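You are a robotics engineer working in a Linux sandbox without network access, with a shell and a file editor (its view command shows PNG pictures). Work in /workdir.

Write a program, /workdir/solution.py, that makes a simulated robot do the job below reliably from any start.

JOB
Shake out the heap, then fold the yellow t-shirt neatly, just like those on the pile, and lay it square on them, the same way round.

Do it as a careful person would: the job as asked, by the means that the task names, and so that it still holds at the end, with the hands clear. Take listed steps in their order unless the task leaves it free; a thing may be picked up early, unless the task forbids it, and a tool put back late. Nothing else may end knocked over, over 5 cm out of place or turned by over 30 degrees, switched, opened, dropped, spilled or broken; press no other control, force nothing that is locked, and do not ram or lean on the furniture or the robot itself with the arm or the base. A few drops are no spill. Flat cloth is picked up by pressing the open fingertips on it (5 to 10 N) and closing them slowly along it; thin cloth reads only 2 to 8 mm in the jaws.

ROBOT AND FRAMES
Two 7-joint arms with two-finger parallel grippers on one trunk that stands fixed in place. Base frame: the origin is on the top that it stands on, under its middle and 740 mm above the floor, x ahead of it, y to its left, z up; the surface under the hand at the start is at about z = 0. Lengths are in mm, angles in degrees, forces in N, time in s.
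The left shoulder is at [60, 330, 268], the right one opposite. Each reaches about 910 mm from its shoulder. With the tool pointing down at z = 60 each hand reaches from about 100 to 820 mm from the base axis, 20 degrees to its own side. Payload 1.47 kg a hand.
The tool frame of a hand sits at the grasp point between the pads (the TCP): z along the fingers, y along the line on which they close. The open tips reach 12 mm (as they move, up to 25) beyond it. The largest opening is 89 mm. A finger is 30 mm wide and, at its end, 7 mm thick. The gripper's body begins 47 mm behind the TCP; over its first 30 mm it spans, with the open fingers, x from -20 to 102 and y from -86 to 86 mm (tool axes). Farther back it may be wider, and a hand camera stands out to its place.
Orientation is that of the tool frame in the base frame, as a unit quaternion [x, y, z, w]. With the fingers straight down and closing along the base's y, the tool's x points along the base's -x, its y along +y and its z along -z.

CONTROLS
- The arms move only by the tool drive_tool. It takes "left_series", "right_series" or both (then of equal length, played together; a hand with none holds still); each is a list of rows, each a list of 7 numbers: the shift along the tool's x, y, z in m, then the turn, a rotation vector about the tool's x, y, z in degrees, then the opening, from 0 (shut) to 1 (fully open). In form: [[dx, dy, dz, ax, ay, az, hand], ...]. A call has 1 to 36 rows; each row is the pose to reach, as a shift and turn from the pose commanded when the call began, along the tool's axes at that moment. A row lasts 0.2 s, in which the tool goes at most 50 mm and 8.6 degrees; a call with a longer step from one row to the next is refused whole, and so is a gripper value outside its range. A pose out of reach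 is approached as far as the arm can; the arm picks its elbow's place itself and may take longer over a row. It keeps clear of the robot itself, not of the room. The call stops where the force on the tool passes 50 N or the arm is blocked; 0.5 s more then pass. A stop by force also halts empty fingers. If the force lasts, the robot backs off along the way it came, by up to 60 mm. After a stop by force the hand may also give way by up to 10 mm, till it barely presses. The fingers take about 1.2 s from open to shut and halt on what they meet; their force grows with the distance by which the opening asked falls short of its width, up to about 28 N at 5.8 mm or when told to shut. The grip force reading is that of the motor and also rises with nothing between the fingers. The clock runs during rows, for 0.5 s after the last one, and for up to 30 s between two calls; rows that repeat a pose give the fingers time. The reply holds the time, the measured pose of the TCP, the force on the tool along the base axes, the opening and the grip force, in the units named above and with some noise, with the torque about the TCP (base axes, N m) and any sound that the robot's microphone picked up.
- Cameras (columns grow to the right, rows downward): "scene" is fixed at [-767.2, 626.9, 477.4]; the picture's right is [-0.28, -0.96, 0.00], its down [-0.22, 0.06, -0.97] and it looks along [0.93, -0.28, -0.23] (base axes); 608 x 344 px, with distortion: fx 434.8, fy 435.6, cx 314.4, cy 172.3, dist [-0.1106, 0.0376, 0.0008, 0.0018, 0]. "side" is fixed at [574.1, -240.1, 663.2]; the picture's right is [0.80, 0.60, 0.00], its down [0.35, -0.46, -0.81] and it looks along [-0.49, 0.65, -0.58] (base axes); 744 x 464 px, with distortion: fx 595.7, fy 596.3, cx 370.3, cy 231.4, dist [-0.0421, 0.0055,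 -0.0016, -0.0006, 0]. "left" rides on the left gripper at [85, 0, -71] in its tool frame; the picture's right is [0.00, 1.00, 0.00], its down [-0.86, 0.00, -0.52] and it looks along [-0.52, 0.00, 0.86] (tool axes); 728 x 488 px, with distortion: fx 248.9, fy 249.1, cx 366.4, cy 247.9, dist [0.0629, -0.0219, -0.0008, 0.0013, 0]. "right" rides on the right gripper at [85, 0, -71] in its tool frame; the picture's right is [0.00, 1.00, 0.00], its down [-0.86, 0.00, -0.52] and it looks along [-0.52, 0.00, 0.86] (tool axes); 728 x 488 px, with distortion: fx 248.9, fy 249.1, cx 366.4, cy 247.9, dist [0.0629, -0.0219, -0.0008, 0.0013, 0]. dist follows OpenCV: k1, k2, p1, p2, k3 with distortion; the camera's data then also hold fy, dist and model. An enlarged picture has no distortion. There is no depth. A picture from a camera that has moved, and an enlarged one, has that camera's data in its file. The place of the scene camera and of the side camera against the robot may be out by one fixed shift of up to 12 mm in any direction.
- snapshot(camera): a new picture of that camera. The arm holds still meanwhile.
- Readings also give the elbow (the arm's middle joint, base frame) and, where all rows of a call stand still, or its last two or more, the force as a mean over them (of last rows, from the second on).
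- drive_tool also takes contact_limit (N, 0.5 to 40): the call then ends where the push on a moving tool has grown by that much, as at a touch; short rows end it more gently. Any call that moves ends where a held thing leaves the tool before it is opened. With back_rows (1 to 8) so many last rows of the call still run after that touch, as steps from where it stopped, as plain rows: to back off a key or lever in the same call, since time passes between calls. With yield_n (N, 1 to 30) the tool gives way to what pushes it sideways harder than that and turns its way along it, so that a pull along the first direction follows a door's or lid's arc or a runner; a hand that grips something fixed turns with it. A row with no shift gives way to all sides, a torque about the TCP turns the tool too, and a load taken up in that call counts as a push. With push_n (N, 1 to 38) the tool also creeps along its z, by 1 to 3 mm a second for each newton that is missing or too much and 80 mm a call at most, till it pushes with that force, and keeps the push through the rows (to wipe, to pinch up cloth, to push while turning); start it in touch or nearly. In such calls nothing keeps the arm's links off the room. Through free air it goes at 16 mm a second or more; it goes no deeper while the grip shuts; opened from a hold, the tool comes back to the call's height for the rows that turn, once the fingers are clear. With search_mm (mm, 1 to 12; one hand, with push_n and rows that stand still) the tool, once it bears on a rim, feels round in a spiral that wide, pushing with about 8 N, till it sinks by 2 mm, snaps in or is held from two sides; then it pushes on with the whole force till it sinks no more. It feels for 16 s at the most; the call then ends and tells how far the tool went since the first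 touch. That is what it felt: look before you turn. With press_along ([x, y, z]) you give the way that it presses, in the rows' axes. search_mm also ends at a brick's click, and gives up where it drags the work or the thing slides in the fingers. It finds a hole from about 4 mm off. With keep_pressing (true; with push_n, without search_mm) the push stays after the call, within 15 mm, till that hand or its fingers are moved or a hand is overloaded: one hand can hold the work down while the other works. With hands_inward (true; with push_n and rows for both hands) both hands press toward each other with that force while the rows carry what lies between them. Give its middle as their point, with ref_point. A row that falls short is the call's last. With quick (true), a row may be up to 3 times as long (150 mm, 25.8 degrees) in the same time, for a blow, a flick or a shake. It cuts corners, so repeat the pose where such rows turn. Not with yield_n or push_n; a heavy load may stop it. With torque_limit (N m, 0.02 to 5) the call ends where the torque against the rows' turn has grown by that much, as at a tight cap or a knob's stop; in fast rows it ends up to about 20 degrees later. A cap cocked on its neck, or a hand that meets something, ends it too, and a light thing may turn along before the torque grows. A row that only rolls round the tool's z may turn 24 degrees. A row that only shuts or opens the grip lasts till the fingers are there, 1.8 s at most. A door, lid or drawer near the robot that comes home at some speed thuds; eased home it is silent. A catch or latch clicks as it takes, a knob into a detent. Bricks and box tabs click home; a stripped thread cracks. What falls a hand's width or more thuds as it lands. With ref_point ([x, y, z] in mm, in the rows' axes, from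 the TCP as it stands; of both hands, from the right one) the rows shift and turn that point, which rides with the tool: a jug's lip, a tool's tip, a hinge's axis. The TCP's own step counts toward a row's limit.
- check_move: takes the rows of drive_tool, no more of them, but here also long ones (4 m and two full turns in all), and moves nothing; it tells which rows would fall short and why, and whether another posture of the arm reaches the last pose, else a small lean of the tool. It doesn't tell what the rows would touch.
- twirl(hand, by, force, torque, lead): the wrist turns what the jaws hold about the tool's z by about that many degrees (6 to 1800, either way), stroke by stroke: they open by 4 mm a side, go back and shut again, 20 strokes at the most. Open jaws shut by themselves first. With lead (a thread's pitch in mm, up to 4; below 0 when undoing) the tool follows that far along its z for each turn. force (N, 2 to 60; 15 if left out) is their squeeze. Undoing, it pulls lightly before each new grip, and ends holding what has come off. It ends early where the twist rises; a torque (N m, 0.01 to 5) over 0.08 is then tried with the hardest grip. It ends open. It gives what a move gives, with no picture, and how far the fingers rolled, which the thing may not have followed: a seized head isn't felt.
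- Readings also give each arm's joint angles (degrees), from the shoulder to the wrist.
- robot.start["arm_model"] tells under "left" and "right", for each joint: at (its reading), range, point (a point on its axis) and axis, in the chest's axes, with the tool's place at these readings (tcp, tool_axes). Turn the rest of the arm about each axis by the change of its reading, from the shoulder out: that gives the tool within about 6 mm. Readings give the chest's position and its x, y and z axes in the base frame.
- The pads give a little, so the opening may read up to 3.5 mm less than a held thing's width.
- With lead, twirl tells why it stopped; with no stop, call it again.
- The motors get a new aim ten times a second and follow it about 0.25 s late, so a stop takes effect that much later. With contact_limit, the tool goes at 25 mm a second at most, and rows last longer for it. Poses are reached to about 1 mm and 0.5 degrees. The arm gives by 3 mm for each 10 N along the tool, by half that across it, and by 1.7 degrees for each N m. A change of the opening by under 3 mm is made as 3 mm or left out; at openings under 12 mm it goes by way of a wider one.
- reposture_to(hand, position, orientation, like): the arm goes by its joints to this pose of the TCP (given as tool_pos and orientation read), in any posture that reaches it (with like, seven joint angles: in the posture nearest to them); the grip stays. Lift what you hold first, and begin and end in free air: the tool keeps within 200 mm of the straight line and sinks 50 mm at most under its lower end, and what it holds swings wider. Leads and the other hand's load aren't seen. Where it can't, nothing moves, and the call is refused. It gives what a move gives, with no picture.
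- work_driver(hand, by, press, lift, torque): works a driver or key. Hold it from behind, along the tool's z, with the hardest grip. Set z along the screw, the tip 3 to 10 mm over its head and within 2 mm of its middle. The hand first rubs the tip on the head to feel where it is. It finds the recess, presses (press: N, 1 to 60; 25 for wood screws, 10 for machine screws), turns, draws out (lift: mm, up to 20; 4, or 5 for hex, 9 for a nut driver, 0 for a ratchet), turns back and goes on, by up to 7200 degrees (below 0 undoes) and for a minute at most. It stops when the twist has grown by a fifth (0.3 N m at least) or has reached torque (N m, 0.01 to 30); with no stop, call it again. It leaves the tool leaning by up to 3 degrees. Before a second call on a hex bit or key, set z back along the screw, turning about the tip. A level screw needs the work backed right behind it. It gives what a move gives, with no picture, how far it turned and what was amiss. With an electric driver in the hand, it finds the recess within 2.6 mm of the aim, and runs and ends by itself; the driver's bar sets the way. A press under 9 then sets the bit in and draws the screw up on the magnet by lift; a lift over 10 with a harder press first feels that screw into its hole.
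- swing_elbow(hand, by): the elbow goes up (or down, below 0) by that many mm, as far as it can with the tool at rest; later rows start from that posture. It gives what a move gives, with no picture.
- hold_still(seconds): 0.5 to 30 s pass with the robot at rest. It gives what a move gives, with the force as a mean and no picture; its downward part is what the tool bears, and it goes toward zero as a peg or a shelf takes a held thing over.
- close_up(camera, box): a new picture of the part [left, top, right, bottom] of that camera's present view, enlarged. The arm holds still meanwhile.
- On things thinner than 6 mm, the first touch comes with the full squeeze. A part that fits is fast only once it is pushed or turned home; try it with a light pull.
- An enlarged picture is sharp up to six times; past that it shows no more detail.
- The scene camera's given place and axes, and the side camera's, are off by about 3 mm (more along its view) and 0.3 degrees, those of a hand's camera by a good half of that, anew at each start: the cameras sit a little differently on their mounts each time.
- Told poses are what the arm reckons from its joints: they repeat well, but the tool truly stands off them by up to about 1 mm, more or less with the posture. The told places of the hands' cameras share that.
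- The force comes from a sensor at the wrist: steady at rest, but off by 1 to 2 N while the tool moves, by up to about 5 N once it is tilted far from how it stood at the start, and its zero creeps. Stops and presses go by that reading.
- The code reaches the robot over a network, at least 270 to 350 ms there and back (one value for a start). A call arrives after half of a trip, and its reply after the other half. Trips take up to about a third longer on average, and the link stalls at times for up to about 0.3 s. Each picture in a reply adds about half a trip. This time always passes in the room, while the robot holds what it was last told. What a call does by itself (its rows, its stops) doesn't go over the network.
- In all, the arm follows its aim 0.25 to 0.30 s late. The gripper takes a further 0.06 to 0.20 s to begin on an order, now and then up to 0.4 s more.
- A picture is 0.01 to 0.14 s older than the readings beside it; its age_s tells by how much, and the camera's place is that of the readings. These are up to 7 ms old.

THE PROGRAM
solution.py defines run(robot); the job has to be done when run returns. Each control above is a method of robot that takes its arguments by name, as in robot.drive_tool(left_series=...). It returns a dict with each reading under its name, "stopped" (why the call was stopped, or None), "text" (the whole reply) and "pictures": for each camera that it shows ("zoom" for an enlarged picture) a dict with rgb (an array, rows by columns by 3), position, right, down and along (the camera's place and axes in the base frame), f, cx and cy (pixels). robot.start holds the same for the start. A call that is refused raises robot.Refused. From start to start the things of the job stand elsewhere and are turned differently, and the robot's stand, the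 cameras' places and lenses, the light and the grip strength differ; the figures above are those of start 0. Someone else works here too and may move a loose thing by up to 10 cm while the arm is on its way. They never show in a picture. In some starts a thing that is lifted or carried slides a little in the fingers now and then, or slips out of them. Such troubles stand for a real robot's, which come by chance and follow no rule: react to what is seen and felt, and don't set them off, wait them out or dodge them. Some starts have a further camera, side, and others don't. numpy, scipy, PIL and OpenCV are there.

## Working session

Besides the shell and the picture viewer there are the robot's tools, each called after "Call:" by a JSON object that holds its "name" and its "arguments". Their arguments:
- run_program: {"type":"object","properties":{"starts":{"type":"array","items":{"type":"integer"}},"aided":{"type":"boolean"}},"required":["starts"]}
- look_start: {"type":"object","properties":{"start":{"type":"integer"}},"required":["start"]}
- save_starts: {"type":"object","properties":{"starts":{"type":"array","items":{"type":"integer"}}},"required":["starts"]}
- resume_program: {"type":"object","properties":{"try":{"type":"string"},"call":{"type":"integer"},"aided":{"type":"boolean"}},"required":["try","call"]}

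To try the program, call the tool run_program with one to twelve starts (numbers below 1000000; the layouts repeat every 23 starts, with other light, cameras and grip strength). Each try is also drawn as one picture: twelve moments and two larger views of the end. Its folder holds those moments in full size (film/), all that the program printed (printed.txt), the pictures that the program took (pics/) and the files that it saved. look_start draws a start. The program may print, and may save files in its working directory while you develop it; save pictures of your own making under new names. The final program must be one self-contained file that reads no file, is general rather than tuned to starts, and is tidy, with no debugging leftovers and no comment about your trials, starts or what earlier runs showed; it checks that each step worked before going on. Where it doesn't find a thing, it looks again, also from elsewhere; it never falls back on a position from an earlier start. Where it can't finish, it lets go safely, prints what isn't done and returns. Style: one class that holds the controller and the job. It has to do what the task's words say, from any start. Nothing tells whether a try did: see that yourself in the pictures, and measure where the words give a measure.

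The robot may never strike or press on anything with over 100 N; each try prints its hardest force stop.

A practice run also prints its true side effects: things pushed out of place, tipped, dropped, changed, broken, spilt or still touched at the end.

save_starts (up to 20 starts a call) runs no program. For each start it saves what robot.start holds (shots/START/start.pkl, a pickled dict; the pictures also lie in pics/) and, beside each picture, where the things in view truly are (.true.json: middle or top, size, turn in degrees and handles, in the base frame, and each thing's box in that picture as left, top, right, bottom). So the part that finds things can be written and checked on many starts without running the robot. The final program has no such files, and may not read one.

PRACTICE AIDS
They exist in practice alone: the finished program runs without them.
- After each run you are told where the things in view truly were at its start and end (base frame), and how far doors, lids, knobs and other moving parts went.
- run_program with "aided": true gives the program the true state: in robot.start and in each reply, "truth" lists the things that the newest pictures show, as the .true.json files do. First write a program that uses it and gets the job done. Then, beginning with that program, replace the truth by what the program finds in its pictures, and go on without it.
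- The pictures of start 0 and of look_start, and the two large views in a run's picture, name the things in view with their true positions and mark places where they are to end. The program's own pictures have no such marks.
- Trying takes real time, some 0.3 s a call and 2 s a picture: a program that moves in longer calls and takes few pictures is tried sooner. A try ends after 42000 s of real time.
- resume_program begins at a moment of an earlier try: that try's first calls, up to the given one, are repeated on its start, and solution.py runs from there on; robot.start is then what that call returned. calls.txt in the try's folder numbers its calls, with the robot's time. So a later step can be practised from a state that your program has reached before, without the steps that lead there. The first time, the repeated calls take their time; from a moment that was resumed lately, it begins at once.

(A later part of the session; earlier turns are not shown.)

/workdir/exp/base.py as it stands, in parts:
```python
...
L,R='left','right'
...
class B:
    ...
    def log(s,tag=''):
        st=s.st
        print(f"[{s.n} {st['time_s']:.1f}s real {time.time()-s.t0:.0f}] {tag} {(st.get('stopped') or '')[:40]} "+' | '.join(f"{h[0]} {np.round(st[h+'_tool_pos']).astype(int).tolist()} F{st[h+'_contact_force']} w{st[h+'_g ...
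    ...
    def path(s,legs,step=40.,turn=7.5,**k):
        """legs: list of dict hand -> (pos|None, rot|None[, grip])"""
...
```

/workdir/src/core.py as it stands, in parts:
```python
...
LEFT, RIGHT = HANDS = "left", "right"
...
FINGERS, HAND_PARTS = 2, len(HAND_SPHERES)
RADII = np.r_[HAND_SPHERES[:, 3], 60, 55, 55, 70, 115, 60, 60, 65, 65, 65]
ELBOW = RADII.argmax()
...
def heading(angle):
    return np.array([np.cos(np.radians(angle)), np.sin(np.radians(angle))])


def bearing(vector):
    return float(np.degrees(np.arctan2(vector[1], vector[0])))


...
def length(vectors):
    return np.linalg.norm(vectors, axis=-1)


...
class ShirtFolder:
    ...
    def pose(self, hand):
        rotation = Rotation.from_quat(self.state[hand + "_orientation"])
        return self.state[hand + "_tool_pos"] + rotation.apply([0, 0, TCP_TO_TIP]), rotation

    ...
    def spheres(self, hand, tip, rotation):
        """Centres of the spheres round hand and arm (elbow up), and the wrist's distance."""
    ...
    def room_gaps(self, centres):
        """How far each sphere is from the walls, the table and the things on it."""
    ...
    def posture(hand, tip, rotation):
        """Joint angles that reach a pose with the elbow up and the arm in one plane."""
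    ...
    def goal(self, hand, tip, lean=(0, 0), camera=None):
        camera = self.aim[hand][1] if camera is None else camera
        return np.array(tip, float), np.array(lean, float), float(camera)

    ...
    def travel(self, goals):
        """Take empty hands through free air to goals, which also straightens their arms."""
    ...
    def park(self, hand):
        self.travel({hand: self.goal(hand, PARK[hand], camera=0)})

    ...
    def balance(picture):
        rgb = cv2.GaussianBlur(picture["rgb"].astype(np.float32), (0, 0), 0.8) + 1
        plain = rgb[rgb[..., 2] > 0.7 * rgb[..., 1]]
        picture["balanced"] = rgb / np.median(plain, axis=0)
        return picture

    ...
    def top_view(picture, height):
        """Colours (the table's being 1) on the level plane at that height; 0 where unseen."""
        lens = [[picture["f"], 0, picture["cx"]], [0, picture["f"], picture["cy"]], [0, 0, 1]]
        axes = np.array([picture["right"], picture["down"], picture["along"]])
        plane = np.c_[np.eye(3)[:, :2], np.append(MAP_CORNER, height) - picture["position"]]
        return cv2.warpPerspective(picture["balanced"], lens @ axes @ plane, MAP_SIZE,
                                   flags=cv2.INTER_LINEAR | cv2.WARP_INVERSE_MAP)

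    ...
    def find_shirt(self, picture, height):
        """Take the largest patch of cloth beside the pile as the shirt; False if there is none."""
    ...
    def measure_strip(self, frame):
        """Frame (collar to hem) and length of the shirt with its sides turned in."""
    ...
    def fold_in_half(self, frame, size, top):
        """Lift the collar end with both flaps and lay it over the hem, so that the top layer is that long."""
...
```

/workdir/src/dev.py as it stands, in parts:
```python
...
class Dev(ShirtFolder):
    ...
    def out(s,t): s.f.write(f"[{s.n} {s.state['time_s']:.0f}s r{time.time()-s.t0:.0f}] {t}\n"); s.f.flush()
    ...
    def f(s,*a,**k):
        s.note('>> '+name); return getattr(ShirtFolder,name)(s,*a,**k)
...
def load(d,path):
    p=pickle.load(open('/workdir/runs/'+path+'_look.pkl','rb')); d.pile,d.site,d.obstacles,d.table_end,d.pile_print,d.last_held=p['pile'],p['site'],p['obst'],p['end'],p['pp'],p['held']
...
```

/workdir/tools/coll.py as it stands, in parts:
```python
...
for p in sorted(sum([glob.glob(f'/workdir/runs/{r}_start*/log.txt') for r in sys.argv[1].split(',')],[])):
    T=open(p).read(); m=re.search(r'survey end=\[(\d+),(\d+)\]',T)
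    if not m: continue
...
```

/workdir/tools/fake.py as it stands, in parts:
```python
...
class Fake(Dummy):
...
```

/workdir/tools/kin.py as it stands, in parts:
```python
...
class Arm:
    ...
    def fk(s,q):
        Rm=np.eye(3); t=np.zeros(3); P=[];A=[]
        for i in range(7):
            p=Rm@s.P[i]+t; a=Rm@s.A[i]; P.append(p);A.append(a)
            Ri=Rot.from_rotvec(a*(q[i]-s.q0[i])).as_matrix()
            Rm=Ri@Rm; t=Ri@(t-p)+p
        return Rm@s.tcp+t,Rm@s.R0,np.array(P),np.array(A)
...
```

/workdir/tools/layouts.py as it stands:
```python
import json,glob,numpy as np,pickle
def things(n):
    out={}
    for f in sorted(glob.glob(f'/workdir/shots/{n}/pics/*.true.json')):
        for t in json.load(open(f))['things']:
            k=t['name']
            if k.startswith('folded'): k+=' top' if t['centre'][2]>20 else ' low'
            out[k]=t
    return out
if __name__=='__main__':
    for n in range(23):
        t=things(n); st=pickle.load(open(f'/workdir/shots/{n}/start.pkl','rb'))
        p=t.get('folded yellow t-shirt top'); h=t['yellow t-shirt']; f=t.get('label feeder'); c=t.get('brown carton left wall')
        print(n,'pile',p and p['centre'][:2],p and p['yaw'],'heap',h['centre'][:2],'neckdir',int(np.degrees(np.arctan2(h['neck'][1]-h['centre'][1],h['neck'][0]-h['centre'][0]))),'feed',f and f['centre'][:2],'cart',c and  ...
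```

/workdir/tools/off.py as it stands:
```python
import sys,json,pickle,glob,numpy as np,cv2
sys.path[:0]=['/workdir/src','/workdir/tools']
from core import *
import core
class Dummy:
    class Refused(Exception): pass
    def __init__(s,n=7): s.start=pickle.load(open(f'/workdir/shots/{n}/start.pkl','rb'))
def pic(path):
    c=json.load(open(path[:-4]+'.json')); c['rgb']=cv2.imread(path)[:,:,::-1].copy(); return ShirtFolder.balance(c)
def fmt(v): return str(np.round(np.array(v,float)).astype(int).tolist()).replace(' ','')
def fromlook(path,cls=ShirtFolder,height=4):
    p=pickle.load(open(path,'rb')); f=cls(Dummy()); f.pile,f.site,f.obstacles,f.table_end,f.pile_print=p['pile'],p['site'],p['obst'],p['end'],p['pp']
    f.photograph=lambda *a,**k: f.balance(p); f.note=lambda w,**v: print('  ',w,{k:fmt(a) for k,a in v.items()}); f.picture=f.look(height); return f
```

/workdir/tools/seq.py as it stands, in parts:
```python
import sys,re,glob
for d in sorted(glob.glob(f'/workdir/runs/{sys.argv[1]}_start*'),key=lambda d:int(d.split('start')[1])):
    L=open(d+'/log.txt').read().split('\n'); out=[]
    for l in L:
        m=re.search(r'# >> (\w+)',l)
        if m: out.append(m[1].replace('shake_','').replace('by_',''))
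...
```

View /workdir/viz/c.jpg

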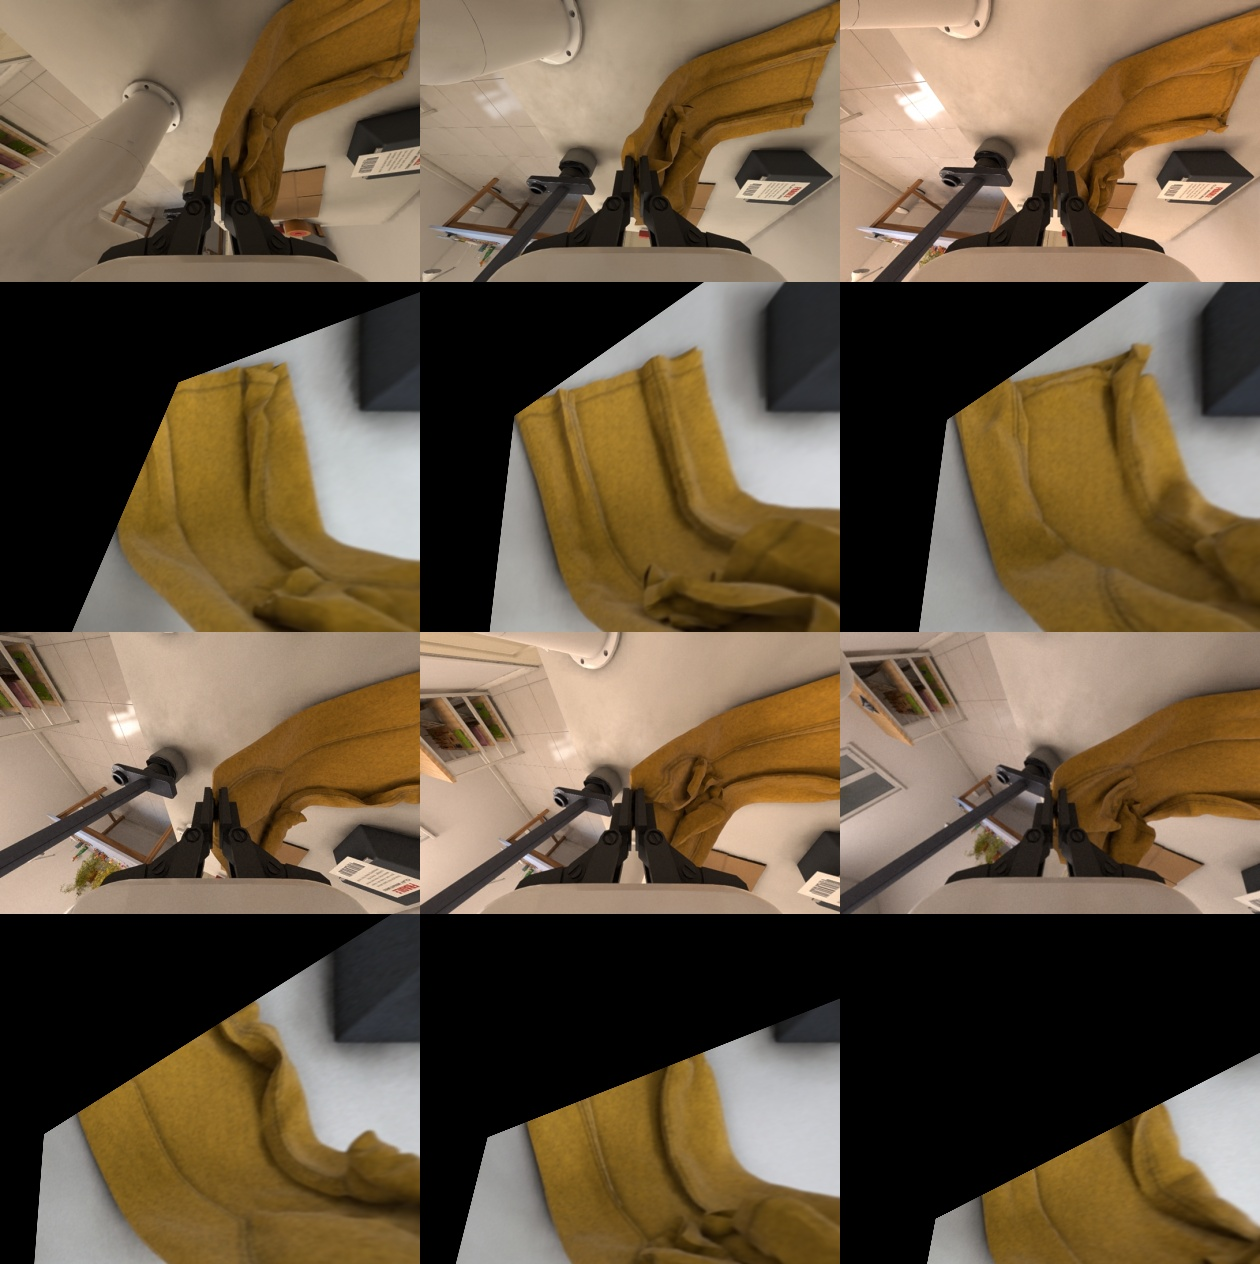

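```bash
cd /workdir && cat tools/kin.py | head -30; for s in 18 9; do echo "== $s"; grep -m1 "survey" runs/045_start$s/log.txt | cut -c1-110; done; grep -n "setback" runs/045_start18/log.txt | cut -c1-60; python3 - <<'P'
import re
for s,ks in ((18,(0,1,3,4)),(9,(0,1))):
    L=open(f'/workdir/runs/045_start{s}/log.txt').read().split('\n'); idx=[i for i,l in enumerate(L) if '# setback' in l]
    for k in ks:
        print('--',s)
        for l in L[idx[k]-5:idx[k]]:
            if 'corners' not in l: print(re.sub(r' F\d+ w[\d.]+| \d+s r\d+','',l)[:150])
P
```

```text
import numpy as np,pickle,sys
from scipy.spatial.transform import Rotation as Rot
sys.path.insert(0,'/workdir/exp')
from base import down
ST=pickle.load(open('/workdir/shots/7/start.pkl','rb'))
class Arm:
    def __init__(s,h,st=ST):
        m=st['arm_model'][h]; s.q0=np.radians(m['at']); s.lim=np.radians(m['range'])
        s.P=np.array(m['point'])+[0,0,268]; s.A=np.array(m['axis']); s.A/=np.linalg.norm(s.A,axis=1)[:,None]
        s.tcp=np.array(m['tcp'])+[0,0,268]; s.R0=Rot.from_matrix(np.array(m['tool_axes']).T).as_matrix()
    def fk(s,q):
        Rm=np.eye(3); t=np.zeros(3); P=[];A=[]
        for i in range(7):
            p=Rm@s.P[i]+t; a=Rm@s.A[i]; P.append(p);A.append(a)
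            Ri=Rot.from_rotvec(a*(q[i]-s.q0[i])).as_matrix()
            Rm=Ri@Rm; t=Ri@(t-p)+p
        return Rm@s.tcp+t,Rm@s.R0,np.array(P),np.array(A)
    def ik(s,p,R,q,it=60):
        q=q.copy(); R=R.as_matrix()
        for _ in range(it):
            t,Rm,P,A=s.fk(q)
            e=np.r_[(p-t)/300,Rot.from_matrix(R@Rm.T).as_rotvec()]
            J=np.vstack([np.cross(A,t-P).T/300,A.T])
            Ji=J.T@np.linalg.inv(J@J.T+1e-3*np.eye(6))
            mid=s.lim.mean(1); half=(s.lim[:,1]-s.lim[:,0])/2
            g=-((q-mid)/half)**9*0.1-0.2*q*np.array([0,0,1,0,.5,0,0])
            dq=Ji@e+(np.eye(7)-np.linalg.pinv(J)@J)@g
            q=np.clip(q+dq*min(1,0.3/np.abs(dq).max()),s.lim[:,0],s.lim[:,1])
        t,Rm,P,A=s.fk(q)
        return q,np.linalg.norm(p-t),np.degrees(Rot.from_matrix(R@Rm.T).magnitude()),P
== 18
[10 16s r17] # survey end=[714,532] pile=([268,381,1] [107,89] 34.0) mark=[245,382,2] site=[220,60,12] obst=([
== 9
[10 17s r15] # survey end=[731,534] pile=([322,378,7] [107,89] 34.3) mark=[299,376,9] site=[210,50,14] obst=([
50:[39 95s r1173] # setback stopped in row 4 (left hand): th
203:[154 393s r4301] # setback stopped in row 2 (left hand):
213:[160 402s r4309] # setback the hands could not be freed 
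278:[208 507s r5107] # setback the right hand fell short 
400:[291 700s r6987] # setback stopped in row 3 (left hand):
410:[297 710s r6995] # setback the hands could not be freed 
-- 18
[35]   l[579,324,409]t0 r[642,23,409]t22 [13,14,-16,66,4,100,100] [39,27,-11,55,4,76,-73] swing  left hand out of reach, approached as far as the arm 
[36]   l[207,214,26]t16 r[270,-85,26]t0 [32,-21,3,170,7,47,131] [52,-6,-3,159,0,27,-52] drive  
[37]   l[207,214,26]t16 r[270,-86,26]t0 [32,-21,3,170,7,47,131] [52,-6,-3,159,0,27,-52] drive  
[38]   l[185,210,71]t22 r[249,-90,71]t0 [33,-27,5,165,7,64,135] [56,-19,-4,160,-2,38,-49] drive  
[39]   l[185,209,132]t23 r[248,-91,132]t0 [26,-48,-6,168,13,75,119] [55,-28,-4,156,-2,52,-49] drive  stopped in row 4 (left hand): the arm was blocked
-- 18
[150]   l[565,388,410]t0 r[656,-42,410]t21 [21,13,-35,69,7,100,46] [33,25,-9,57,-1,78,-76] swing  left hand out of reach, approached as far as the arm
[151]   l[274,266,24]t10 r[359,-136,24]t0 [33,-20,-21,169,-8,39,77] [35,0,-2,152,0,28,-69] drive  
[152]   l[274,266,25]t10 r[359,-135,25]t0 [33,-20,-21,169,-7,40,76] [35,0,-2,152,0,28,-69] drive  
[153]   l[253,261,70]t10 r[338,-139,70]t0 [33,-35,-18,170,-9,54,82] [35,-12,-1,155,0,37,-68] drive  
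[154]   l[253,261,87]t7 r[339,-139,91]t0 [31,-42,-17,171,-10,58,82] [38,-15,-4,153,-2,41,-66] drive  stopped in row 2 (left hand): the arm was blocked
-- 18
[204] # pinch g={l:([592,282,0] [0,0] 2.9) r:([340,269,0] [0,0] 2.9)}
[205]   l[523,283,190]t0 r[351,-299,299]t0 [8,0,-2,119,0,61,9] [6,-37,0,134,0,83,6] repos  
[206]   l[523,282,190]t0 r[272,269,190]t20 [8,0,-2,119,0,60,9] [64,19,5,102,8,41,60] repos  
[207]   l[592,282,95]t0 r[341,269,95]t16 [7,20,-2,111,1,50,7] [63,32,2,97,2,35,60] drive  
[208]   l[592,283,8]t0 r[342,277,26]t11 [5,29,0,114,0,38,8] [72,46,-6,82,-7,46,70] drive  
-- 18
[288] # >> shake_by_hem 
[288] # pinch g={l:([185,207,0] [0,0] 109.6) r:([275,-55,0] [0,0] 109.6)}
[289]   l[247,149,190]t16 r[350,-300,300]t0 [38,-27,0,144,6,78,146] [5,-37,1,134,1,83,5] repos  
[290]   l[247,149,190]t16 r[275,-54,190]t0 [38,-27,0,144,6,78,146] [52,-22,0,141,0,61,-58] repos  
[291]   l[185,207,94]t23 r[275,-54,97]t1 [33,-42,-13,171,10,66,129] [52,-13,0,150,1,43,-58] drive  stopped in row 3 (left hand): the arm was blocked (
-- 9
[43]   l[235,-99,556]t14 r[350,-300,300]t0 [44,5,22,54,5,108,68] [5,-37,0,134,0,83,6] drive  
[44]   l[235,-98,557]t15 r[350,-300,300]t0 [42,5,24,55,5,108,68] [5,-37,0,134,0,83,6] drive quick 
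[45]   l[600,202,20]t0 r[350,-300,300]t0 [18,30,-5,108,4,41,10] [5,-37,0,134,0,83,6] drive  
[46]   l[600,202,20]t0 r[350,-300,300]t0 [18,30,-5,108,4,41,10] [5,-37,0,134,0,83,6] drive  
[47]   l[610,206,51]t1 r[350,-300,300]t0 [18,29,-5,103,3,49,10] [5,-37,0,134,0,83,6] drive  
-- 9
[75]   l[274,183,190]t11 r[365,64,190]t18 [30,-36,-3,151,7,72,120] [51,-5,3,131,-10,38,-79] repos  
[76]   l[197,235,95]t20 r[367,64,96]t0 [28,-38,-5,167,6,68,117] [50,14,3,119,-1,48,-88] drive  
[77]   l[201,233,16]t26 r[367,64,7]t0 [30,-15,22,169,-9,48,153] [51,24,1,122,-1,34,-88] drive  
[78]   l[199,233,17]t26 r[367,65,4]t1 [30,-16,22,169,-8,49,152] [51,24,1,122,-1,33,-88] drive push_n 
[79]   l[199,235,144]t13 r[367,64,139]t0 [22,-57,-2,169,8,78,114] [49,10,3,117,-1,54,-88] drive  stopped in row 8 (left hand): the arm was blocked; th
```

```bash
cd /workdir && cat > tools/elb.py <<'P'
import sys,re,glob; sys.path.insert(0,'/workdir/tools')
from off import *
from kin import Arm
A={h:Arm(h) for h in HANDS}; f=ShirtFolder(Dummy()); thr=float(sys.argv[2])
for d in sorted(glob.glob(f'/workdir/runs/{sys.argv[1]}_start*'),key=lambda d:int(d.split('start')[1])):
    L=open(d+'/log.txt').read().split('\n'); act=''; wall=None; out=[]
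    for l in L:
        m=re.search(r'survey end=\[(\d+),(\d+)',l)
        if m: wall=int(m[2])
        m=re.search(r'# >> (\w+)',l)
        if m: act=m[1].replace('shake_','')
        m=re.search(r'^\[(\d+) .*w[\d.]+ (\[[-\d,]+\]) (\[[-\d,]+\]) (\w+)(.*)',l)
        if m and wall:
            q=np.radians(eval(m[2])); t,R,P,_=A[LEFT].fk(q); tip=t+R[:,2]*23
            c,reach=f.spheres(LEFT,tip,Rotation.from_matrix(R)); gap=wall-P[3][1]
            if gap<thr: out.append(f"  {m[1]} {act} {m[4][:3]} {fmt(tip)} t{np.degrees(np.arccos(-R[2,2])):.0f}>{bearing(R[:,2]):.0f} q{m[2]} gap{gap:.0f} model{wall-c[0,ELBOW,1]:.0f} x{P[3][0]:.0f}"+(' BLOCK' if 'blocked' in m[5] else ''))
    print(d.split('start')[1],wall,len(out)); print('\n'.join(out[:int(sys.argv[3])]))
P
python3 tools/elb.py 045 132 9
```

```text
1 742 0

8 636 0

9 534 34
  68 by_pair dri [205,235,142] t14>-137 q[20,-59,-4,170,9,76,119] gap124 model147 x-149
  69 by_pair dri [205,235,142] t14>-137 q[20,-59,-4,170,9,76,119] gap124 model147 x-149
  70 by_pair rep [205,235,142] t14>-137 q[20,-59,-4,170,9,76,119] gap124 model147 x-149
  79 by_pair dri [194,238,140] t14>-157 q[22,-57,-2,169,8,78,114] gap121 model133 x-141 BLOCK
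  80 set_down dri [196,237,142] t13>-154 q[22,-58,-2,169,8,78,114] gap120 model132 x-144
  81 set_down dri [196,237,142] t13>-154 q[22,-58,-2,169,8,78,114] gap120 model132 x-144
  82 set_down dri [196,237,142] t13>-154 q[22,-58,-2,169,8,78,114] gap120 model132 x-144
  83 set_down rep [194,238,140] t14>-157 q[22,-57,-2,169,8,78,114] gap121 model133 x-141
  84 set_down dri [202,238,147] t14>-147 q[21,-57,-4,168,8,78,98] gap123 model145 x-141 BLOCK
11 534 7
  240 by_pair dri [253,260,142] t5>-85 q[22,-60,-7,171,-2,67,73] gap113 model148 x-149
  241 by_pair dri [251,260,138] t4>-97 q[22,-59,-7,171,-2,67,73] gap114 model148 x-146
  242 by_pair rep [251,260,138] t4>-97 q[22,-59,-7,171,-2,67,73] gap114 model148 x-146
  310 by_pair dri [201,175,140] t24>180 q[43,-30,-10,155,9,75,131] gap128 model151 x-8
  311 by_pair dri [201,175,140] t24>180 q[43,-30,-10,155,9,75,131] gap128 model151 x-8
  312 by_pair rep [201,175,140] t24>180 q[43,-30,-10,155,9,75,131] gap128 model151 x-8
  358 fold_in_half dri [180,128,199] t34>-164 q[46,-30,-13,148,20,84,114] gap122 model152 x-2
13 630 0

15 532 3
  71 by_pair dri [217,243,142] t14>-135 q[23,-57,-10,169,4,74,78] gap109 model159 x-137
  72 by_pair dri [214,241,139] t14>-140 q[24,-56,-10,169,4,74,78] gap107 model156 x-132
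  73 by_pair rep [214,241,139] t14>-140 q[24,-56,-10,169,4,74,78] gap107 model156 x-132
16 580 3
  166 fold_side dri [631,118,21] t47>-70 q[-43,57,57,118,4,10,1] gap104 model268 x281
  167 fold_side dri [631,118,21] t47>-70 q[-43,57,57,118,4,10,1] gap104 model268 x281
  168 fold_side dri [627,137,68] t45>-76 q[-47,50,60,116,6,23,4] gap104 model257 x258
17 728 0

18 532 45
  39 by_pair dri [183,210,128] t22>-153 q[26,-48,-6,168,13,75,119] gap117 model144 x-102 BLOCK
  40 set_down dri [183,210,128] t22>-153 q[26,-48,-6,168,13,75,119] gap117 model144 x-102
  41 set_down dri [186,209,156] t20>-133 q[20,-60,-3,169,16,80,117] gap122 model141 x-153 BLOCK
  42 set_down dri [186,209,156] t20>-133 q[20,-60,-3,169,16,80,117] gap122 model141 x-153
  43 set_down dri [181,209,226] t21>-105 q[19,-75,-5,164,16,90,120] gap110 model151 x-193
  44 set_down dri [185,209,225] t21>-105 q[19,-74,-5,164,16,89,120] gap111 model152 x-191
  45 set_down rep [185,209,225] t21>-105 q[19,-74,-5,164,16,89,120] gap111 model152 x-191
  116 by_pair dri [230,248,143] t11>-153 q[20,-51,-4,166,5,73,118] gap132 model152 x-122
  117 by_pair dri [230,248,143] t11>-153 q[20,-51,-4,166,5,73,118] gap132 model152 x-122
20 534 3
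  146 fold_side dri [622,98,19] t45>-70 q[-28,45,47,116,47,13,10] gap129 model233 x283
  147 fold_side dri [622,98,19] t45>-70 q[-28,45,47,116,47,13,10] gap129 model233 x283
  148 fold_side dri [616,121,64] t45>-69 q[-33,36,49,120,48,18,12] gap128 model222 x249
21 536 15
  52 by_pair dri [253,259,143] t5>-84 q[20,-60,-5,171,0,67,119] gap124 model150 x-152
  53 by_pair dri [253,259,143] t5>-84 q[20,-60,-5,171,0,67,119] gap124 model150 x-152
  54 by_pair rep [253,259,143] t5>-84 q[20,-60,-5,171,0,67,119] gap124 model150 x-152
  126 by_pair dri [188,225,142] t21>-134 q[22,-60,-10,171,10,78,117] gap112 model165 x-148
  127 by_pair dri [188,225,142] t21>-134 q[22,-60,-10,171,10,78,117] gap112 model165 x-148
  128 by_pair rep [188,225,142] t21>-134 q[22,-60,-10,171,10,78,117] gap112 model165 x-148
  145 by_pair dri [255,258,141] t6>-86 q[19,-59,-5,171,1,66,118] gap129 model155 x-150
  146 by_pair dri [253,259,137] t5>-96 q[19,-58,-5,171,1,66,118] gap130 model155 x-147
  147 by_pair rep [253,259,137] t5>-96 q[19,-58,-5,171,1,66,118] gap130 model155 x-147
22 734 0
```

```bash
cd /workdir && cat > /tmp/sw.py <<'P'
import sys,re,glob; sys.path.insert(0,'/workdir/tools')
from off import *
from kin import Arm
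A=Arm(LEFT); f=ShirtFolder(Dummy()); rows=[]; print(np.degrees(A.lim).round().tolist())
for d in glob.glob('/workdir/runs/04[25]_start*'):
    act='';wall=None
    for l in open(d+'/log.txt'):
        m=re.search(r'survey end=\[(\d+),(\d+)',l)
        if m: wall=int(m[2])
        m=re.search(r'# >> (\w+)',l)
        if m: act=m[1].replace('shake_','')
        m=re.search(r'^\[(\d+) .*w[\d.]+ (\[[-\d,]+\]) (\[[-\d,]+\]) (\w+)(.*)',l)
        if m and wall:
            q=np.radians(eval(m[2])); t,R,P,_=A.fk(q); tip=t+R[:,2]*23; rot=Rotation.from_matrix(R)
            c,reach=f.spheres(LEFT,tip,rot); qm=f.posture(LEFT,tip,rot); side=np.degrees(np.arcsin(R[:2,2]@heading(-qm[0]+90)))
            rows.append((act,wall,P[3][1],c[0,ELBOW,1],side,qm[5],qm[1],qm[3],np.degrees(q[2]),d[-9:]+':'+m[1]))
import collections
g=collections.defaultdict(list)
for r in rows: g[r[0]].append(r)
for a,rs in g.items():
    dy=np.array([r[2]-r[3] for r in rs]); gap=np.array([r[1]-r[2] for r in rs]); print(a,len(rs),'dy',np.quantile(dy,[0,.05,.5,.95,1]).round(),'gap',np.quantile(gap,[0,.01,.05]).round())
seen=set()
for r in sorted([r for r in rows if r[0]=='fold_side' and r[4]<-25],key=lambda r:r[5]):
    k=(r[9].split(':')[0])
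    if k in seen: continue
    seen.add(k); print(r[9],r[1],'y',round(r[2]),'dy',round(r[2]-r[3]),'side',round(r[4]),'j6',round(r[5]),'j3',round(r[8]))
print()
for r in sorted([r for r in rows if r[0] not in('fold_side',) and r[1]<600 and r[1]-r[2]<150 and r[6]>-38],key=lambda r:r[1]-r[2])[:25]: print(r[0],r[9],'gap',round(r[1]-r[2]),'dy',round(r[2]-r[3]),'side',round(r[4]),'j6',round(r[5]),'j2',round(r[6]),'j3',round(r[8]))
P
python3 /tmp/sw.py
```

```text
[[-175.0, 175.0], [-116.0, 118.0], [-175.0, 175.0], [-3.0, 181.0], [-175.0, 175.0], [-95.0, 178.0], [-175.0, 175.0]]
 24 dy [-10.  -8.  -5.   0.   0.] gap [175. 176. 179.]
heap 288 dy [-64. -39.  -4.   3.  11.] gap [120. 129. 156.]
by_corner 731 dy [-50. -34.  -1.   4.  25.] gap [163. 178. 209.]
by_pair 1928 dy [-73. -25.  -0.  37.  68.] gap [107. 114. 138.]
by_hem 1106 dy [-57. -23.  -0.   9.  46.] gap [106. 148. 180.]
fold_side 459 dy [-66. -17.  -0.  80. 164.] gap [104. 129. 155.]
pat 204 dy [-27. -17.   0.  25.  61.] gap [200. 201. 205.]
fold_in_half 220 dy [-60. -55. -10.  23.  35.] gap [113. 122. 147.]
set_down 343 dy [-47. -12.   0.  38.  54.] gap [104. 104. 112.]
turn_over 202 dy [-30.  -8.  -1.   5.   6.] gap [183. 184. 203.]
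stack 96 dy [-6. -1. 29. 87. 95.] gap [134. 134. 145.]
5_start20:146 534 y 405 dy 104 side -40 j6 -2 j3 47
2_start19:217 528 y 387 dy 110 side -37 j6 -1 j3 47
42_start9:96 534 y 379 dy 98 side -40 j6 0 j3 45
5_start16:166 580 y 476 dy 164 side -42 j6 1 j3 57
5_start11:321 534 y 389 dy 95 side -42 j6 1 j3 45
42_start3:126 532 y 385 dy 101 side -41 j6 2 j3 45
5_start21:277 536 y 384 dy 87 side -43 j6 7 j3 41
42_start7:155 630 y 415 dy 79 side -43 j6 10 j3 39
5_start17:264 728 y 414 dy 30 side -44 j6 12 j3 24
45_start8:227 636 y 414 dy 72 side -44 j6 17 j3 36
5_start18:197 532 y 361 dy 68 side -45 j6 17 j3 34
5_start13:303 630 y 491 dy 147 side -45 j6 18 j3 55
42_start2:134 631 y 396 dy 69 side -45 j6 20 j3 34
42_start0:220 732 y 328 dy -66 side -45 j6 21 j3 -23
5_start22:155 734 y 432 dy 52 side -45 j6 29 j3 29
45_start1:84 742 y 427 dy 47 side -45 j6 29 j3 27
42_start4:127 738 y 430 dy 47 side -45 j6 33 j3 27

fold_in_half 42_start9:133 gap 113 dy 23 side -17 j6 78 j2 -33 j3 -8
fold_in_half 42_start9:130 gap 115 dy 6 side -8 j6 43 j2 -34 j3 -1
by_pair 42_start3:236 gap 118 dy 11 side -9 j6 57 j2 -36 j3 -3
by_pair 5_start18:153 gap 119 dy 48 side -3 j6 53 j2 -33 j3 -18
heap 2_start12:13 gap 120 dy 4 side -5 j6 74 j2 -30 j3 -2
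by_pair 2_start12:80 gap 121 dy 9 side -4 j6 60 j2 -37 j3 -3
by_pair 42_start3:97 gap 122 dy 2 side -3 j6 74 j2 -32 j3 -1
by_pair 42_start3:98 gap 122 dy 2 side -3 j6 74 j2 -32 j3 -1
by_pair 42_start3:99 gap 122 dy 2 side -3 j6 74 j2 -32 j3 -1
fold_in_half 5_start11:358 gap 122 dy 29 side -24 j6 86 j2 -29 j3 -13
by_pair 42_start3:96 gap 122 dy 1 side -3 j6 54 j2 -32 j3 0
fold_in_half 42_start3:163 gap 123 dy 3 side -12 j6 75 j2 -32 j3 -1
heap 42_start3:13 gap 124 dy -2 side 0 j6 71 j2 -31 j3 1
fold_in_half 42_start3:160 gap 124 dy 5 side -7 j6 41 j2 -30 j3 -1
fold_in_half 42_start9:128 gap 125 dy -2 side -4 j6 73 j2 -32 j3 1
fold_in_half 42_start9:129 gap 125 dy -2 side -4 j6 73 j2 -32 j3 1
heap 42_start9:13 gap 125 dy 1 side -6 j6 73 j2 -35 j3 0
by_pair 42_start3:86 gap 126 dy -3 side -5 j6 74 j2 -30 j3 2
by_pair 42_start3:87 gap 126 dy -3 side -5 j6 74 j2 -30 j3 2
by_pair 42_start3:100 gap 126 dy 0 side -4 j6 75 j2 -31 j3 0
by_pair 5_start11:310 gap 128 dy 23 side -12 j6 75 j2 -29 j3 -10
by_pair 5_start11:311 gap 128 dy 23 side -12 j6 75 j2 -29 j3 -10
by_pair 5_start11:312 gap 128 dy 23 side -12 j6 75 j2 -29 j3 -10
by_pair 42_start3:226 gap 128 dy -7 side 1 j6 72 j2 -34 j3 3
by_pair 42_start3:227 gap 128 dy -7 side 1 j6 72 j2 -34 j3 3
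```

```bash
cd /workdir && for s in 8 17; do sed -n '/>> fold_in_half/,$p' runs/045_start$s/log.txt | head -9 | sed -E 's/ [0-9]+s r[0-9]+//' | cut -c1-150; done; python3 - <<'P'
import json
t=json.load(open('/workdir/shots/7/pics/000_scene.true.json'))
t=t['things'] if isinstance(t,dict) else t
for x in t:
    if 'feeder' in x['name'] or 'label' in x['name'] or 'folded' in x['name']: print({k:v for k,v in x.items() if k!='box'})
P
cat > /tmp/w.py <<'P'
import sys,re; sys.path.insert(0,'/workdir/tools')
from off import *
ims=[]
for s in (15,9,17,1):
    p=pic(sorted(glob.glob(f'/workdir/runs/045_start{s}/pics/*_zoom.png'))[0]); v=ShirtFolder.top_view(p,0)
    ims.append(cv2.resize(np.ascontiguousarray(np.clip(v*170,0,255).astype(np.uint8)[200:1250,350:820,::-1].transpose(1,0,2)[::-1,::-1]),None,fx=.8,fy=.8,interpolation=cv2.INTER_AREA))
    print(s,np.round(np.median(v[550:880,690:820].mean(2),axis=0)[::4],2).tolist())
cv2.imwrite('/workdir/viz/c.jpg',np.vstack([np.hstack(ims[:2]),np.hstack(ims[2:])]))
P
python3 /tmp/w.py
```

```text
[258] # >> fold_in_half 
[258] # pinch g={l:([238,233,0] [2,-7] 82.9) r:([257,96,0] [-2,7] -57.1)}
[259]   l[289,205,190]t7 F1 w88.8 r[350,-300,300]t0 F1 w88.8 [27,-48,-3,159,4,65,106] [6,-37,0,134,0,83,6] repos  
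[260]   l[289,205,190]t7 F1 w88.8 r[257,96,190]t12 F1 w88.8 [27,-48,-3,159,4,65,106] [62,-6,0,130,9,47,114] repos  
[261]   l[238,232,95]t9 F0 w45.6 r[257,95,95]t12 F1 w46.4 [25,-42,-2,170,4,59,104] [62,3,2,136,13,31,110] drive  
[262]   l[238,233,14]t29 F1 w45.6 r[258,97,13]t32 F1 w46.4 [19,-14,35,168,-21,44,152] [52,17,5,135,66,30,54] drive  
[263]   l[258,232,12]t29 F1 w4.0 r[274,109,12]t32 F3 w4.0 [15,-10,34,165,-27,43,154] [51,20,4,132,64,31,56] drive push_n 
[263] # setback the hands would meet 
[263] # >> set_down 
[295] # >> fold_in_half 
[295] # pinch g={l:([228,285,0] [3,-6] 94.4) r:([276,137,0] [-3,6] -45.6)}
[296]   l[311,262,190]t7 F1 w88.5 r[350,-300,300]t0 F1 w88.9 [12,-48,-2,159,5,65,103] [6,-37,0,134,0,83,6] repos  
[297]   l[311,262,190]t7 F1 w88.5 r[276,137,190]t7 F1 w88.9 [12,-48,-2,159,5,65,103] [60,6,2,114,6,56,106] repos  
[298]   l[228,286,95]t12 F1 w46.4 r[277,137,95]t7 F1 w46.4 [10,-45,0,171,4,66,103] [60,13,4,121,7,42,103] drive  
[299]   l[229,284,14]t34 F2 w46.4 r[276,137,15]t35 F0 w46.4 [6,-13,39,168,-19,49,154] [38,26,17,124,52,35,54] drive  
[300]   l[249,287,13]t34 F4 w5.9 r[289,153,12]t35 F1 w3.1 [3,-10,38,166,-25,48,155] [39,29,16,120,50,36,56] drive push_n 
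[300] # setback the hands would meet 
[300] # >> set_down 
{'name': 'address label', 'centre': [495.0, -10.0, 75.0], 'size': [76.0, 114.0, 0.0], 'yaw': -90.0, 'tilt': 0, 'foot_top_z': [75.0, 76.0]}
{'name': 'label feeder', 'centre': [521.0, -10.0, 38.0], 'size': [120.0, 118.0, 75.0], 'yaw': -90.0, 'tilt': 0, 'foot_top_z': [0.0, 75.0]}
{'name': 'folded yellow t-shirt', 'centre': [365.0, 474.0, 31.0], 'size': [189.0, 229.0, 21.0], 'yaw': -89.0, 'tilt': 0, 'foot_top_z': [21.0, 42.0]}
{'name': 'folded yellow t-shirt', 'centre': [371.0, 474.0, 10.0], 'size': [189.0, 229.0, 21.0], 'yaw': -89.0, 'tilt': 0, 'foot_top_z': [-2.0, 22.0]}
15 [0.949999988079071, 0.9300000071525574, 0.9200000166893005, 0.9100000262260437, 0.4699999988079071, 0.49000000953674316, 0.5400000214576721, 0.7300000190734863, 0.9300000071525574, 1.0499999523162842, 1.090000033378601, 1.1100000143051147, 1.1299999952316284, 1.1299999952316284, 1.1299999952316284, 1.1299999952316284, 1.1299999952316284, 1.1299999952316284, 1.1399999856948853, 1.1399999856948853, 1.1399999856948853, 1.149999976158142, 1.1399999856948853, 1.1399999856948853, 1.1399999856948853, 1.1399999856948853, 1.1399999856948853, 1.1399999856948853, 1.1399999856948853, 1.1399999856948853, 1.1399999856948853, 1.1399999856948853, 1.1399999856948853]
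9 [0.9599999785423279, 0.9399999976158142, 0.9200000166893005, 0.9300000071525574, 0.5299999713897705, 0.4699999988079071, 0.5, 0.7599999904632568, 0.8999999761581421, 0.9700000286102295, 1.0399999618530273, 1.0700000524520874, 1.090000033378601, 1.090000033378601, 1.100000023841858, 1.100000023841858, 1.100000023841858, 1.100000023841858, 1.100000023841858, 1.100000023841858, 1.1100000143051147, 1.1100000143051147, 1.1100000143051147, 1.100000023841858, 1.1100000143051147, 1.1100000143051147, 1.1100000143051147, 1.1100000143051147, 1.1100000143051147, 1.1100000143051147, 1.1200000047683716, 1.1200000047683716, 1.1299999952316284]
17 [1.0, 0.9800000190734863, 0.9599999785423279, 0.9399999976158142, 0.8999999761581421, 0.6200000047683716, 0.5199999809265137, 0.5400000214576721, 0.6600000262260437, 0.8299999833106995, 0.9300000071525574, 0.9900000095367432, 1.0099999904632568, 1.0199999809265137, 1.0299999713897705, 1.0299999713897705, 1.0299999713897705, 1.0199999809265137, 1.0299999713897705, 1.0299999713897705, 1.0299999713897705, 1.0199999809265137, 1.0199999809265137, 1.0199999809265137, 1.0199999809265137, 1.0199999809265137, 1.0199999809265137, 1.0199999809265137, 1.0199999809265137, 1.0299999713897705, 1.0299999713897705, 1.0299999713897705, 1.0399999618530273]
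1 [1.0099999904632568, 0.9900000095367432, 0.9599999785423279, 0.949999988079071, 0.9300000071525574, 0.8999999761581421, 0.47999998927116394, 0.41999998688697815, 0.5099999904632568, 0.75, 0.8999999761581421, 0.9900000095367432, 1.0499999523162842, 1.059999942779541, 1.0700000524520874, 1.0700000524520874, 1.0700000524520874, 1.0800000429153442, 1.0700000524520874, 1.0800000429153442, 1.0800000429153442, 1.0700000524520874, 1.0700000524520874, 1.0800000429153442, 1.0700000524520874, 1.0700000524520874, 1.0700000524520874, 1.0700000524520874, 1.0700000524520874, 1.0800000429153442, 1.0800000429153442, 1.0800000429153442, 1.0800000429153442]
```

View /workdir/viz/c.jpg

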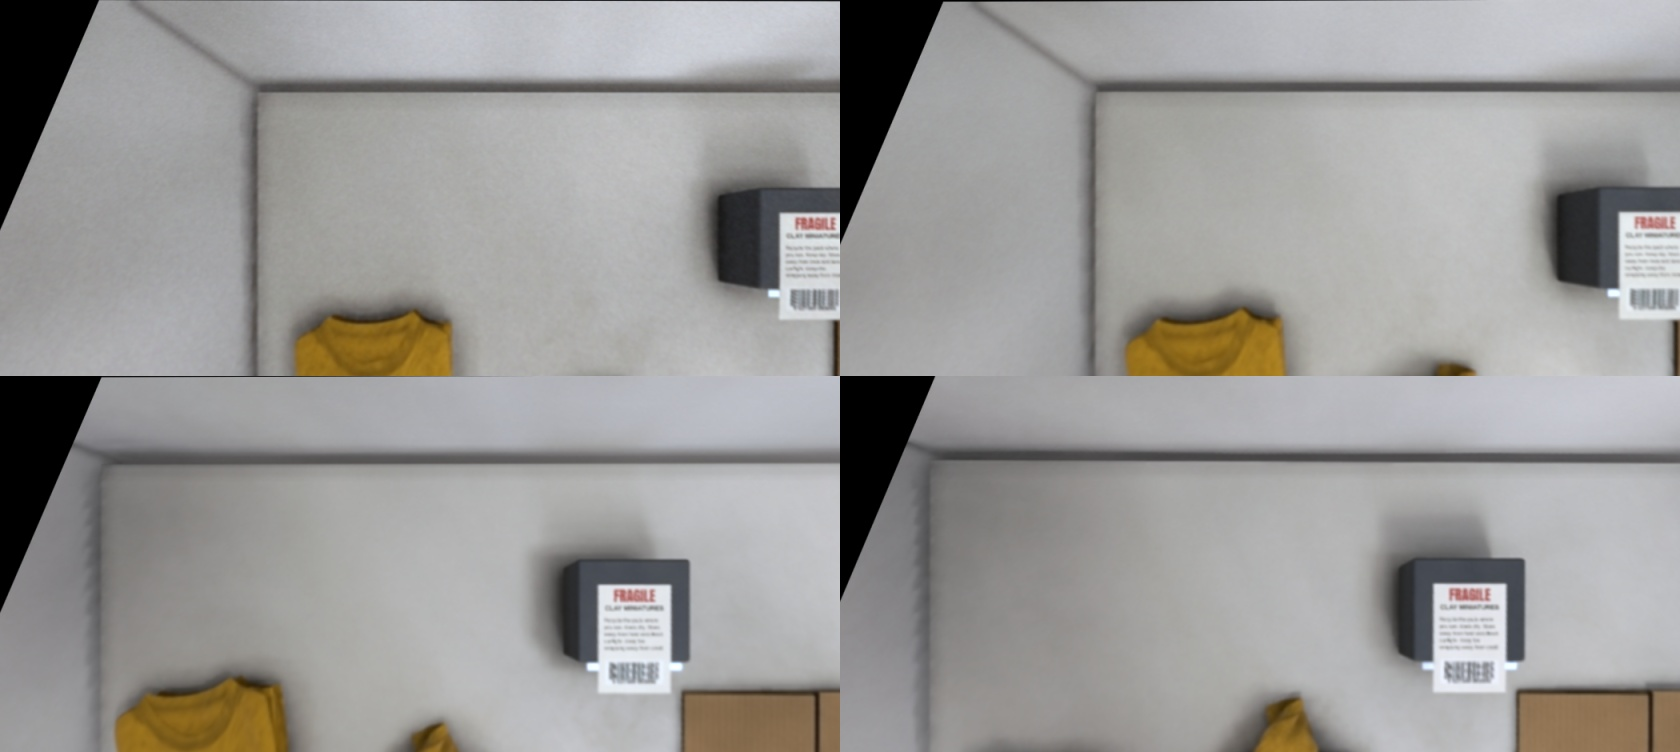

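```bash
cd /workdir && cp src/core.py exp/core_v5.py && cat > tools/replay.py <<'P'
import sys,re; sys.path.insert(0,'/workdir/tools')
from fake import *
def situation(path):
    """fake robot at a logged look"""
    n=int(re.search(r'start(\d+)',path)[1]); r=Fake(7); f=ShirtFolder(r); p=pickle.load(open(f'/workdir/runs/{path}_look.pkl','rb'))
    f.pile,f.site,f.obstacles,f.table_end,f.pile_print,f.last_held=p['pile'],p['site'],p['obst'],np.array([718,p['end'][1]]),p['pp'],p['held']
    f.find_shirt(f.balance(p),4); f.follow_pile=lambda *a,**k:None; f.find_dragged_hem=lambda *a:283; rec=[]
    def photo(x,y,box=None):
        f.park(RIGHT); f.travel({LEFT:f.goal(LEFT,(x-62,y,380),(12,0),0)}); return p
    f.photograph=photo
    def hook(kind,like):
        f.state=r.st; S={h:f.spheres(h,*f.pose(h)) for h in HANDS}; row={'kind':kind}
        for h in HANDS:
            c,reach=S[h]; tip,rot=f.pose(h); z=rot.apply([0,0,1]); q=f.posture(h,tip,rot); g=f.room_gaps(c)[0]
            own=(length(c[0,FINGERS:HAND_PARTS,None]-c[0,None,-4:])-RADII[-4:]-RADII[FINGERS:HAND_PARTS,None]).min()
            row[h]=dict(tip=tip,lean=np.degrees(np.arccos(min(1,-z[2]))),to=bearing(z),room=g[:HAND_PARTS].min(),elbow=g[ELBOW],own=own,reach=reach[0],j2=q[1],j6=q[5],j7=abs(q[6]))
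        d=length(S[LEFT][0][0][:,None]-S[RIGHT][0][0])-RADII-RADII[:,None]
        row['apart']=d.min(); row['hands']=d[:HAND_PARTS,:HAND_PARTS].min(); rec.append(row)
    r.hook=hook; photo(485,f.site[1]+40); rec.clear()
    return f,rec
def show(rec,step=1):
    for x in rec[::step]: print('  ',x['kind'],round(x['apart']),round(x['hands']),*(f"{fmt(x[h]['tip'])} {x[h]['lean']:.0f}>{x[h]['to']:.0f} rm{x[h]['room']:.0f} el{x[h]['elbow']:.0f} own{x[h]['own']:.0f} re{x[h]['reach']:.0f}" for h in HANDS))
def brief(rec):
    if not rec: return ''
    push=[x for x in rec if x['kind']=='push']; m=lambda h,k:min(x[h][k] for x in rec)
    return f"apart{min(x['apart'] for x in rec):4.0f} hands{min(x['hands'] for x in rec):4.0f} elbow{m(LEFT,'elbow'):4.0f} j2{m(LEFT,'j2'):4.0f} "+' | '.join(f"room{m(h,'room'):4.0f} own{m(h,'own'):4.0f} re{m(h,'reach'):4.0f}-{max(x[h]['reach'] for x in rec):3.0f} lean{max(x[h]['lean'] for x in rec):3.0f} p{push[0][h]['lean'] if push else -1:3.0f}" for h in HANDS)
def strips():
    for d in sorted(glob.glob('/workdir/runs/04[25]_start*')):
        tag=None
        for l in open(d+'/log.txt'):
            m=re.search(r'# look (v\d+)',l)
            if m: tag=m[1]
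            if '>> fold_in_half' in l: yield d.split('/')[-1]+'/'+tag
P
cat > /tmp/r.py <<'P'
import sys; sys.path.insert(0,'/workdir/tools')
from replay import *
path=[p for p in strips() if '045_start8' in p][0]
f,rec=situation(path); fr,size,_=f.site,0,0; strip,size=f.measure_strip(f.site); f.guard=lambda rows:None
f.fold_in_half(strip,size,224); show(rec[6:32])
P
python3 /tmp/r.py
```

```text
   row 1 1 [238,233,63] 10>104 rm108 el90 own88 re178 [257,96,62] 19>113 rm94 el437 own269 re342
   row -2 -2 [238,233,47] 16>88 rm93 el101 own93 re179 [257,96,46] 23>117 rm70 el429 own264 re337
   row 2 2 [238,233,30] 22>81 rm74 el129 own90 re185 [257,96,30] 27>120 rm45 el419 own261 re335
   row 11 11 [238,233,14] 29>77 rm53 el169 own90 re197 [257,96,14] 32>122 rm21 el406 own259 re336
   push 11 11 [238,233,14] 29>77 rm54 el169 own102 re197 [257,96,14] 32>122 rm21 el406 own259 re336
   push 0 0 [257,230,14] 29>77 rm54 el181 own121 re210 [274,107,14] 32>122 rm21 el400 own274 re355
   row -7 -7 [256,230,22] 22>82 rm66 el152 own122 re199 [272,106,21] 28>122 rm35 el407 own276 re356
   row -11 -11 [254,230,29] 16>90 rm76 el134 own123 re191 [271,106,29] 25>122 rm49 el413 own279 re358
   row -9 -9 [252,229,37] 11>109 rm84 el125 own124 re186 [269,106,37] 22>122 rm63 el418 own283 re361
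   row -1 -1 [251,229,45] 8>149 rm91 el125 own124 re186 [268,105,45] 19>121 rm77 el423 own288 re366
   row 8 8 [249,229,52] 10>-169 rm97 el132 own122 re189 [266,105,52] 16>121 rm90 el426 own293 re371
   row 16 16 [247,228,60] 15>-149 rm93 el143 own119 re195 [264,104,60] 12>121 rm99 el429 own299 re378
   row 15 15 [242,227,87] 14>-144 rm116 el131 own110 re193 [258,103,87] 13>128 rm114 el436 own305 re383
   row 14 14 [236,225,113] 13>-139 rm140 el119 own103 re195 [253,102,113] 14>134 rm132 el441 own312 re391
   row 14 14 [230,224,140] 12>-132 rm165 el108 own101 re201 [247,100,140] 15>140 rm152 el444 own319 re400
   row 14 14 [227,223,160] 12>-132 rm184 el104 own97 re214 [243,100,160] 15>140 rm169 el446 own321 re405
   row 14 14 [223,223,180] 12>-132 rm203 el101 own92 re228 [240,99,180] 15>140 rm186 el448 own323 re410
   row 14 14 [220,222,200] 12>-132 rm222 el98 own89 re242 [237,98,200] 15>140 rm204 el449 own326 re417
   row 13 13 [240,226,196] 14>-137 rm215 el118 own105 re255 [261,104,196] 16>145 rm184 el445 own340 re437
   row 13 13 [259,231,192] 16>-140 rm208 el133 own123 re270 [284,109,192] 18>150 rm167 el439 own355 re459
   row 12 12 [278,235,188] 17>-143 rm201 el144 own141 re287 [308,115,188] 19>154 rm151 el427 own371 re481
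   row 13 13 [298,240,184] 19>-146 rm194 el153 own160 re306 [332,120,184] 21>158 rm139 el413 own386 re505
   row 13 13 [317,244,180] 21>-148 rm186 el158 own180 re326 [356,125,180] 22>161 rm130 el396 own402 re530
   row 13 13 [336,248,169] 23>-150 rm174 el162 own201 re344 [375,130,169] 24>164 rm117 el377 own415 re550
   row 13 13 [355,253,159] 26>-151 rm164 el164 own222 re365 [393,134,159] 26>166 rm103 el353 own426 re572
   row 13 13 [373,257,148] 28>-153 rm157 el165 own244 re386 [412,138,148] 28>168 rm90 el318 own436 re594
```

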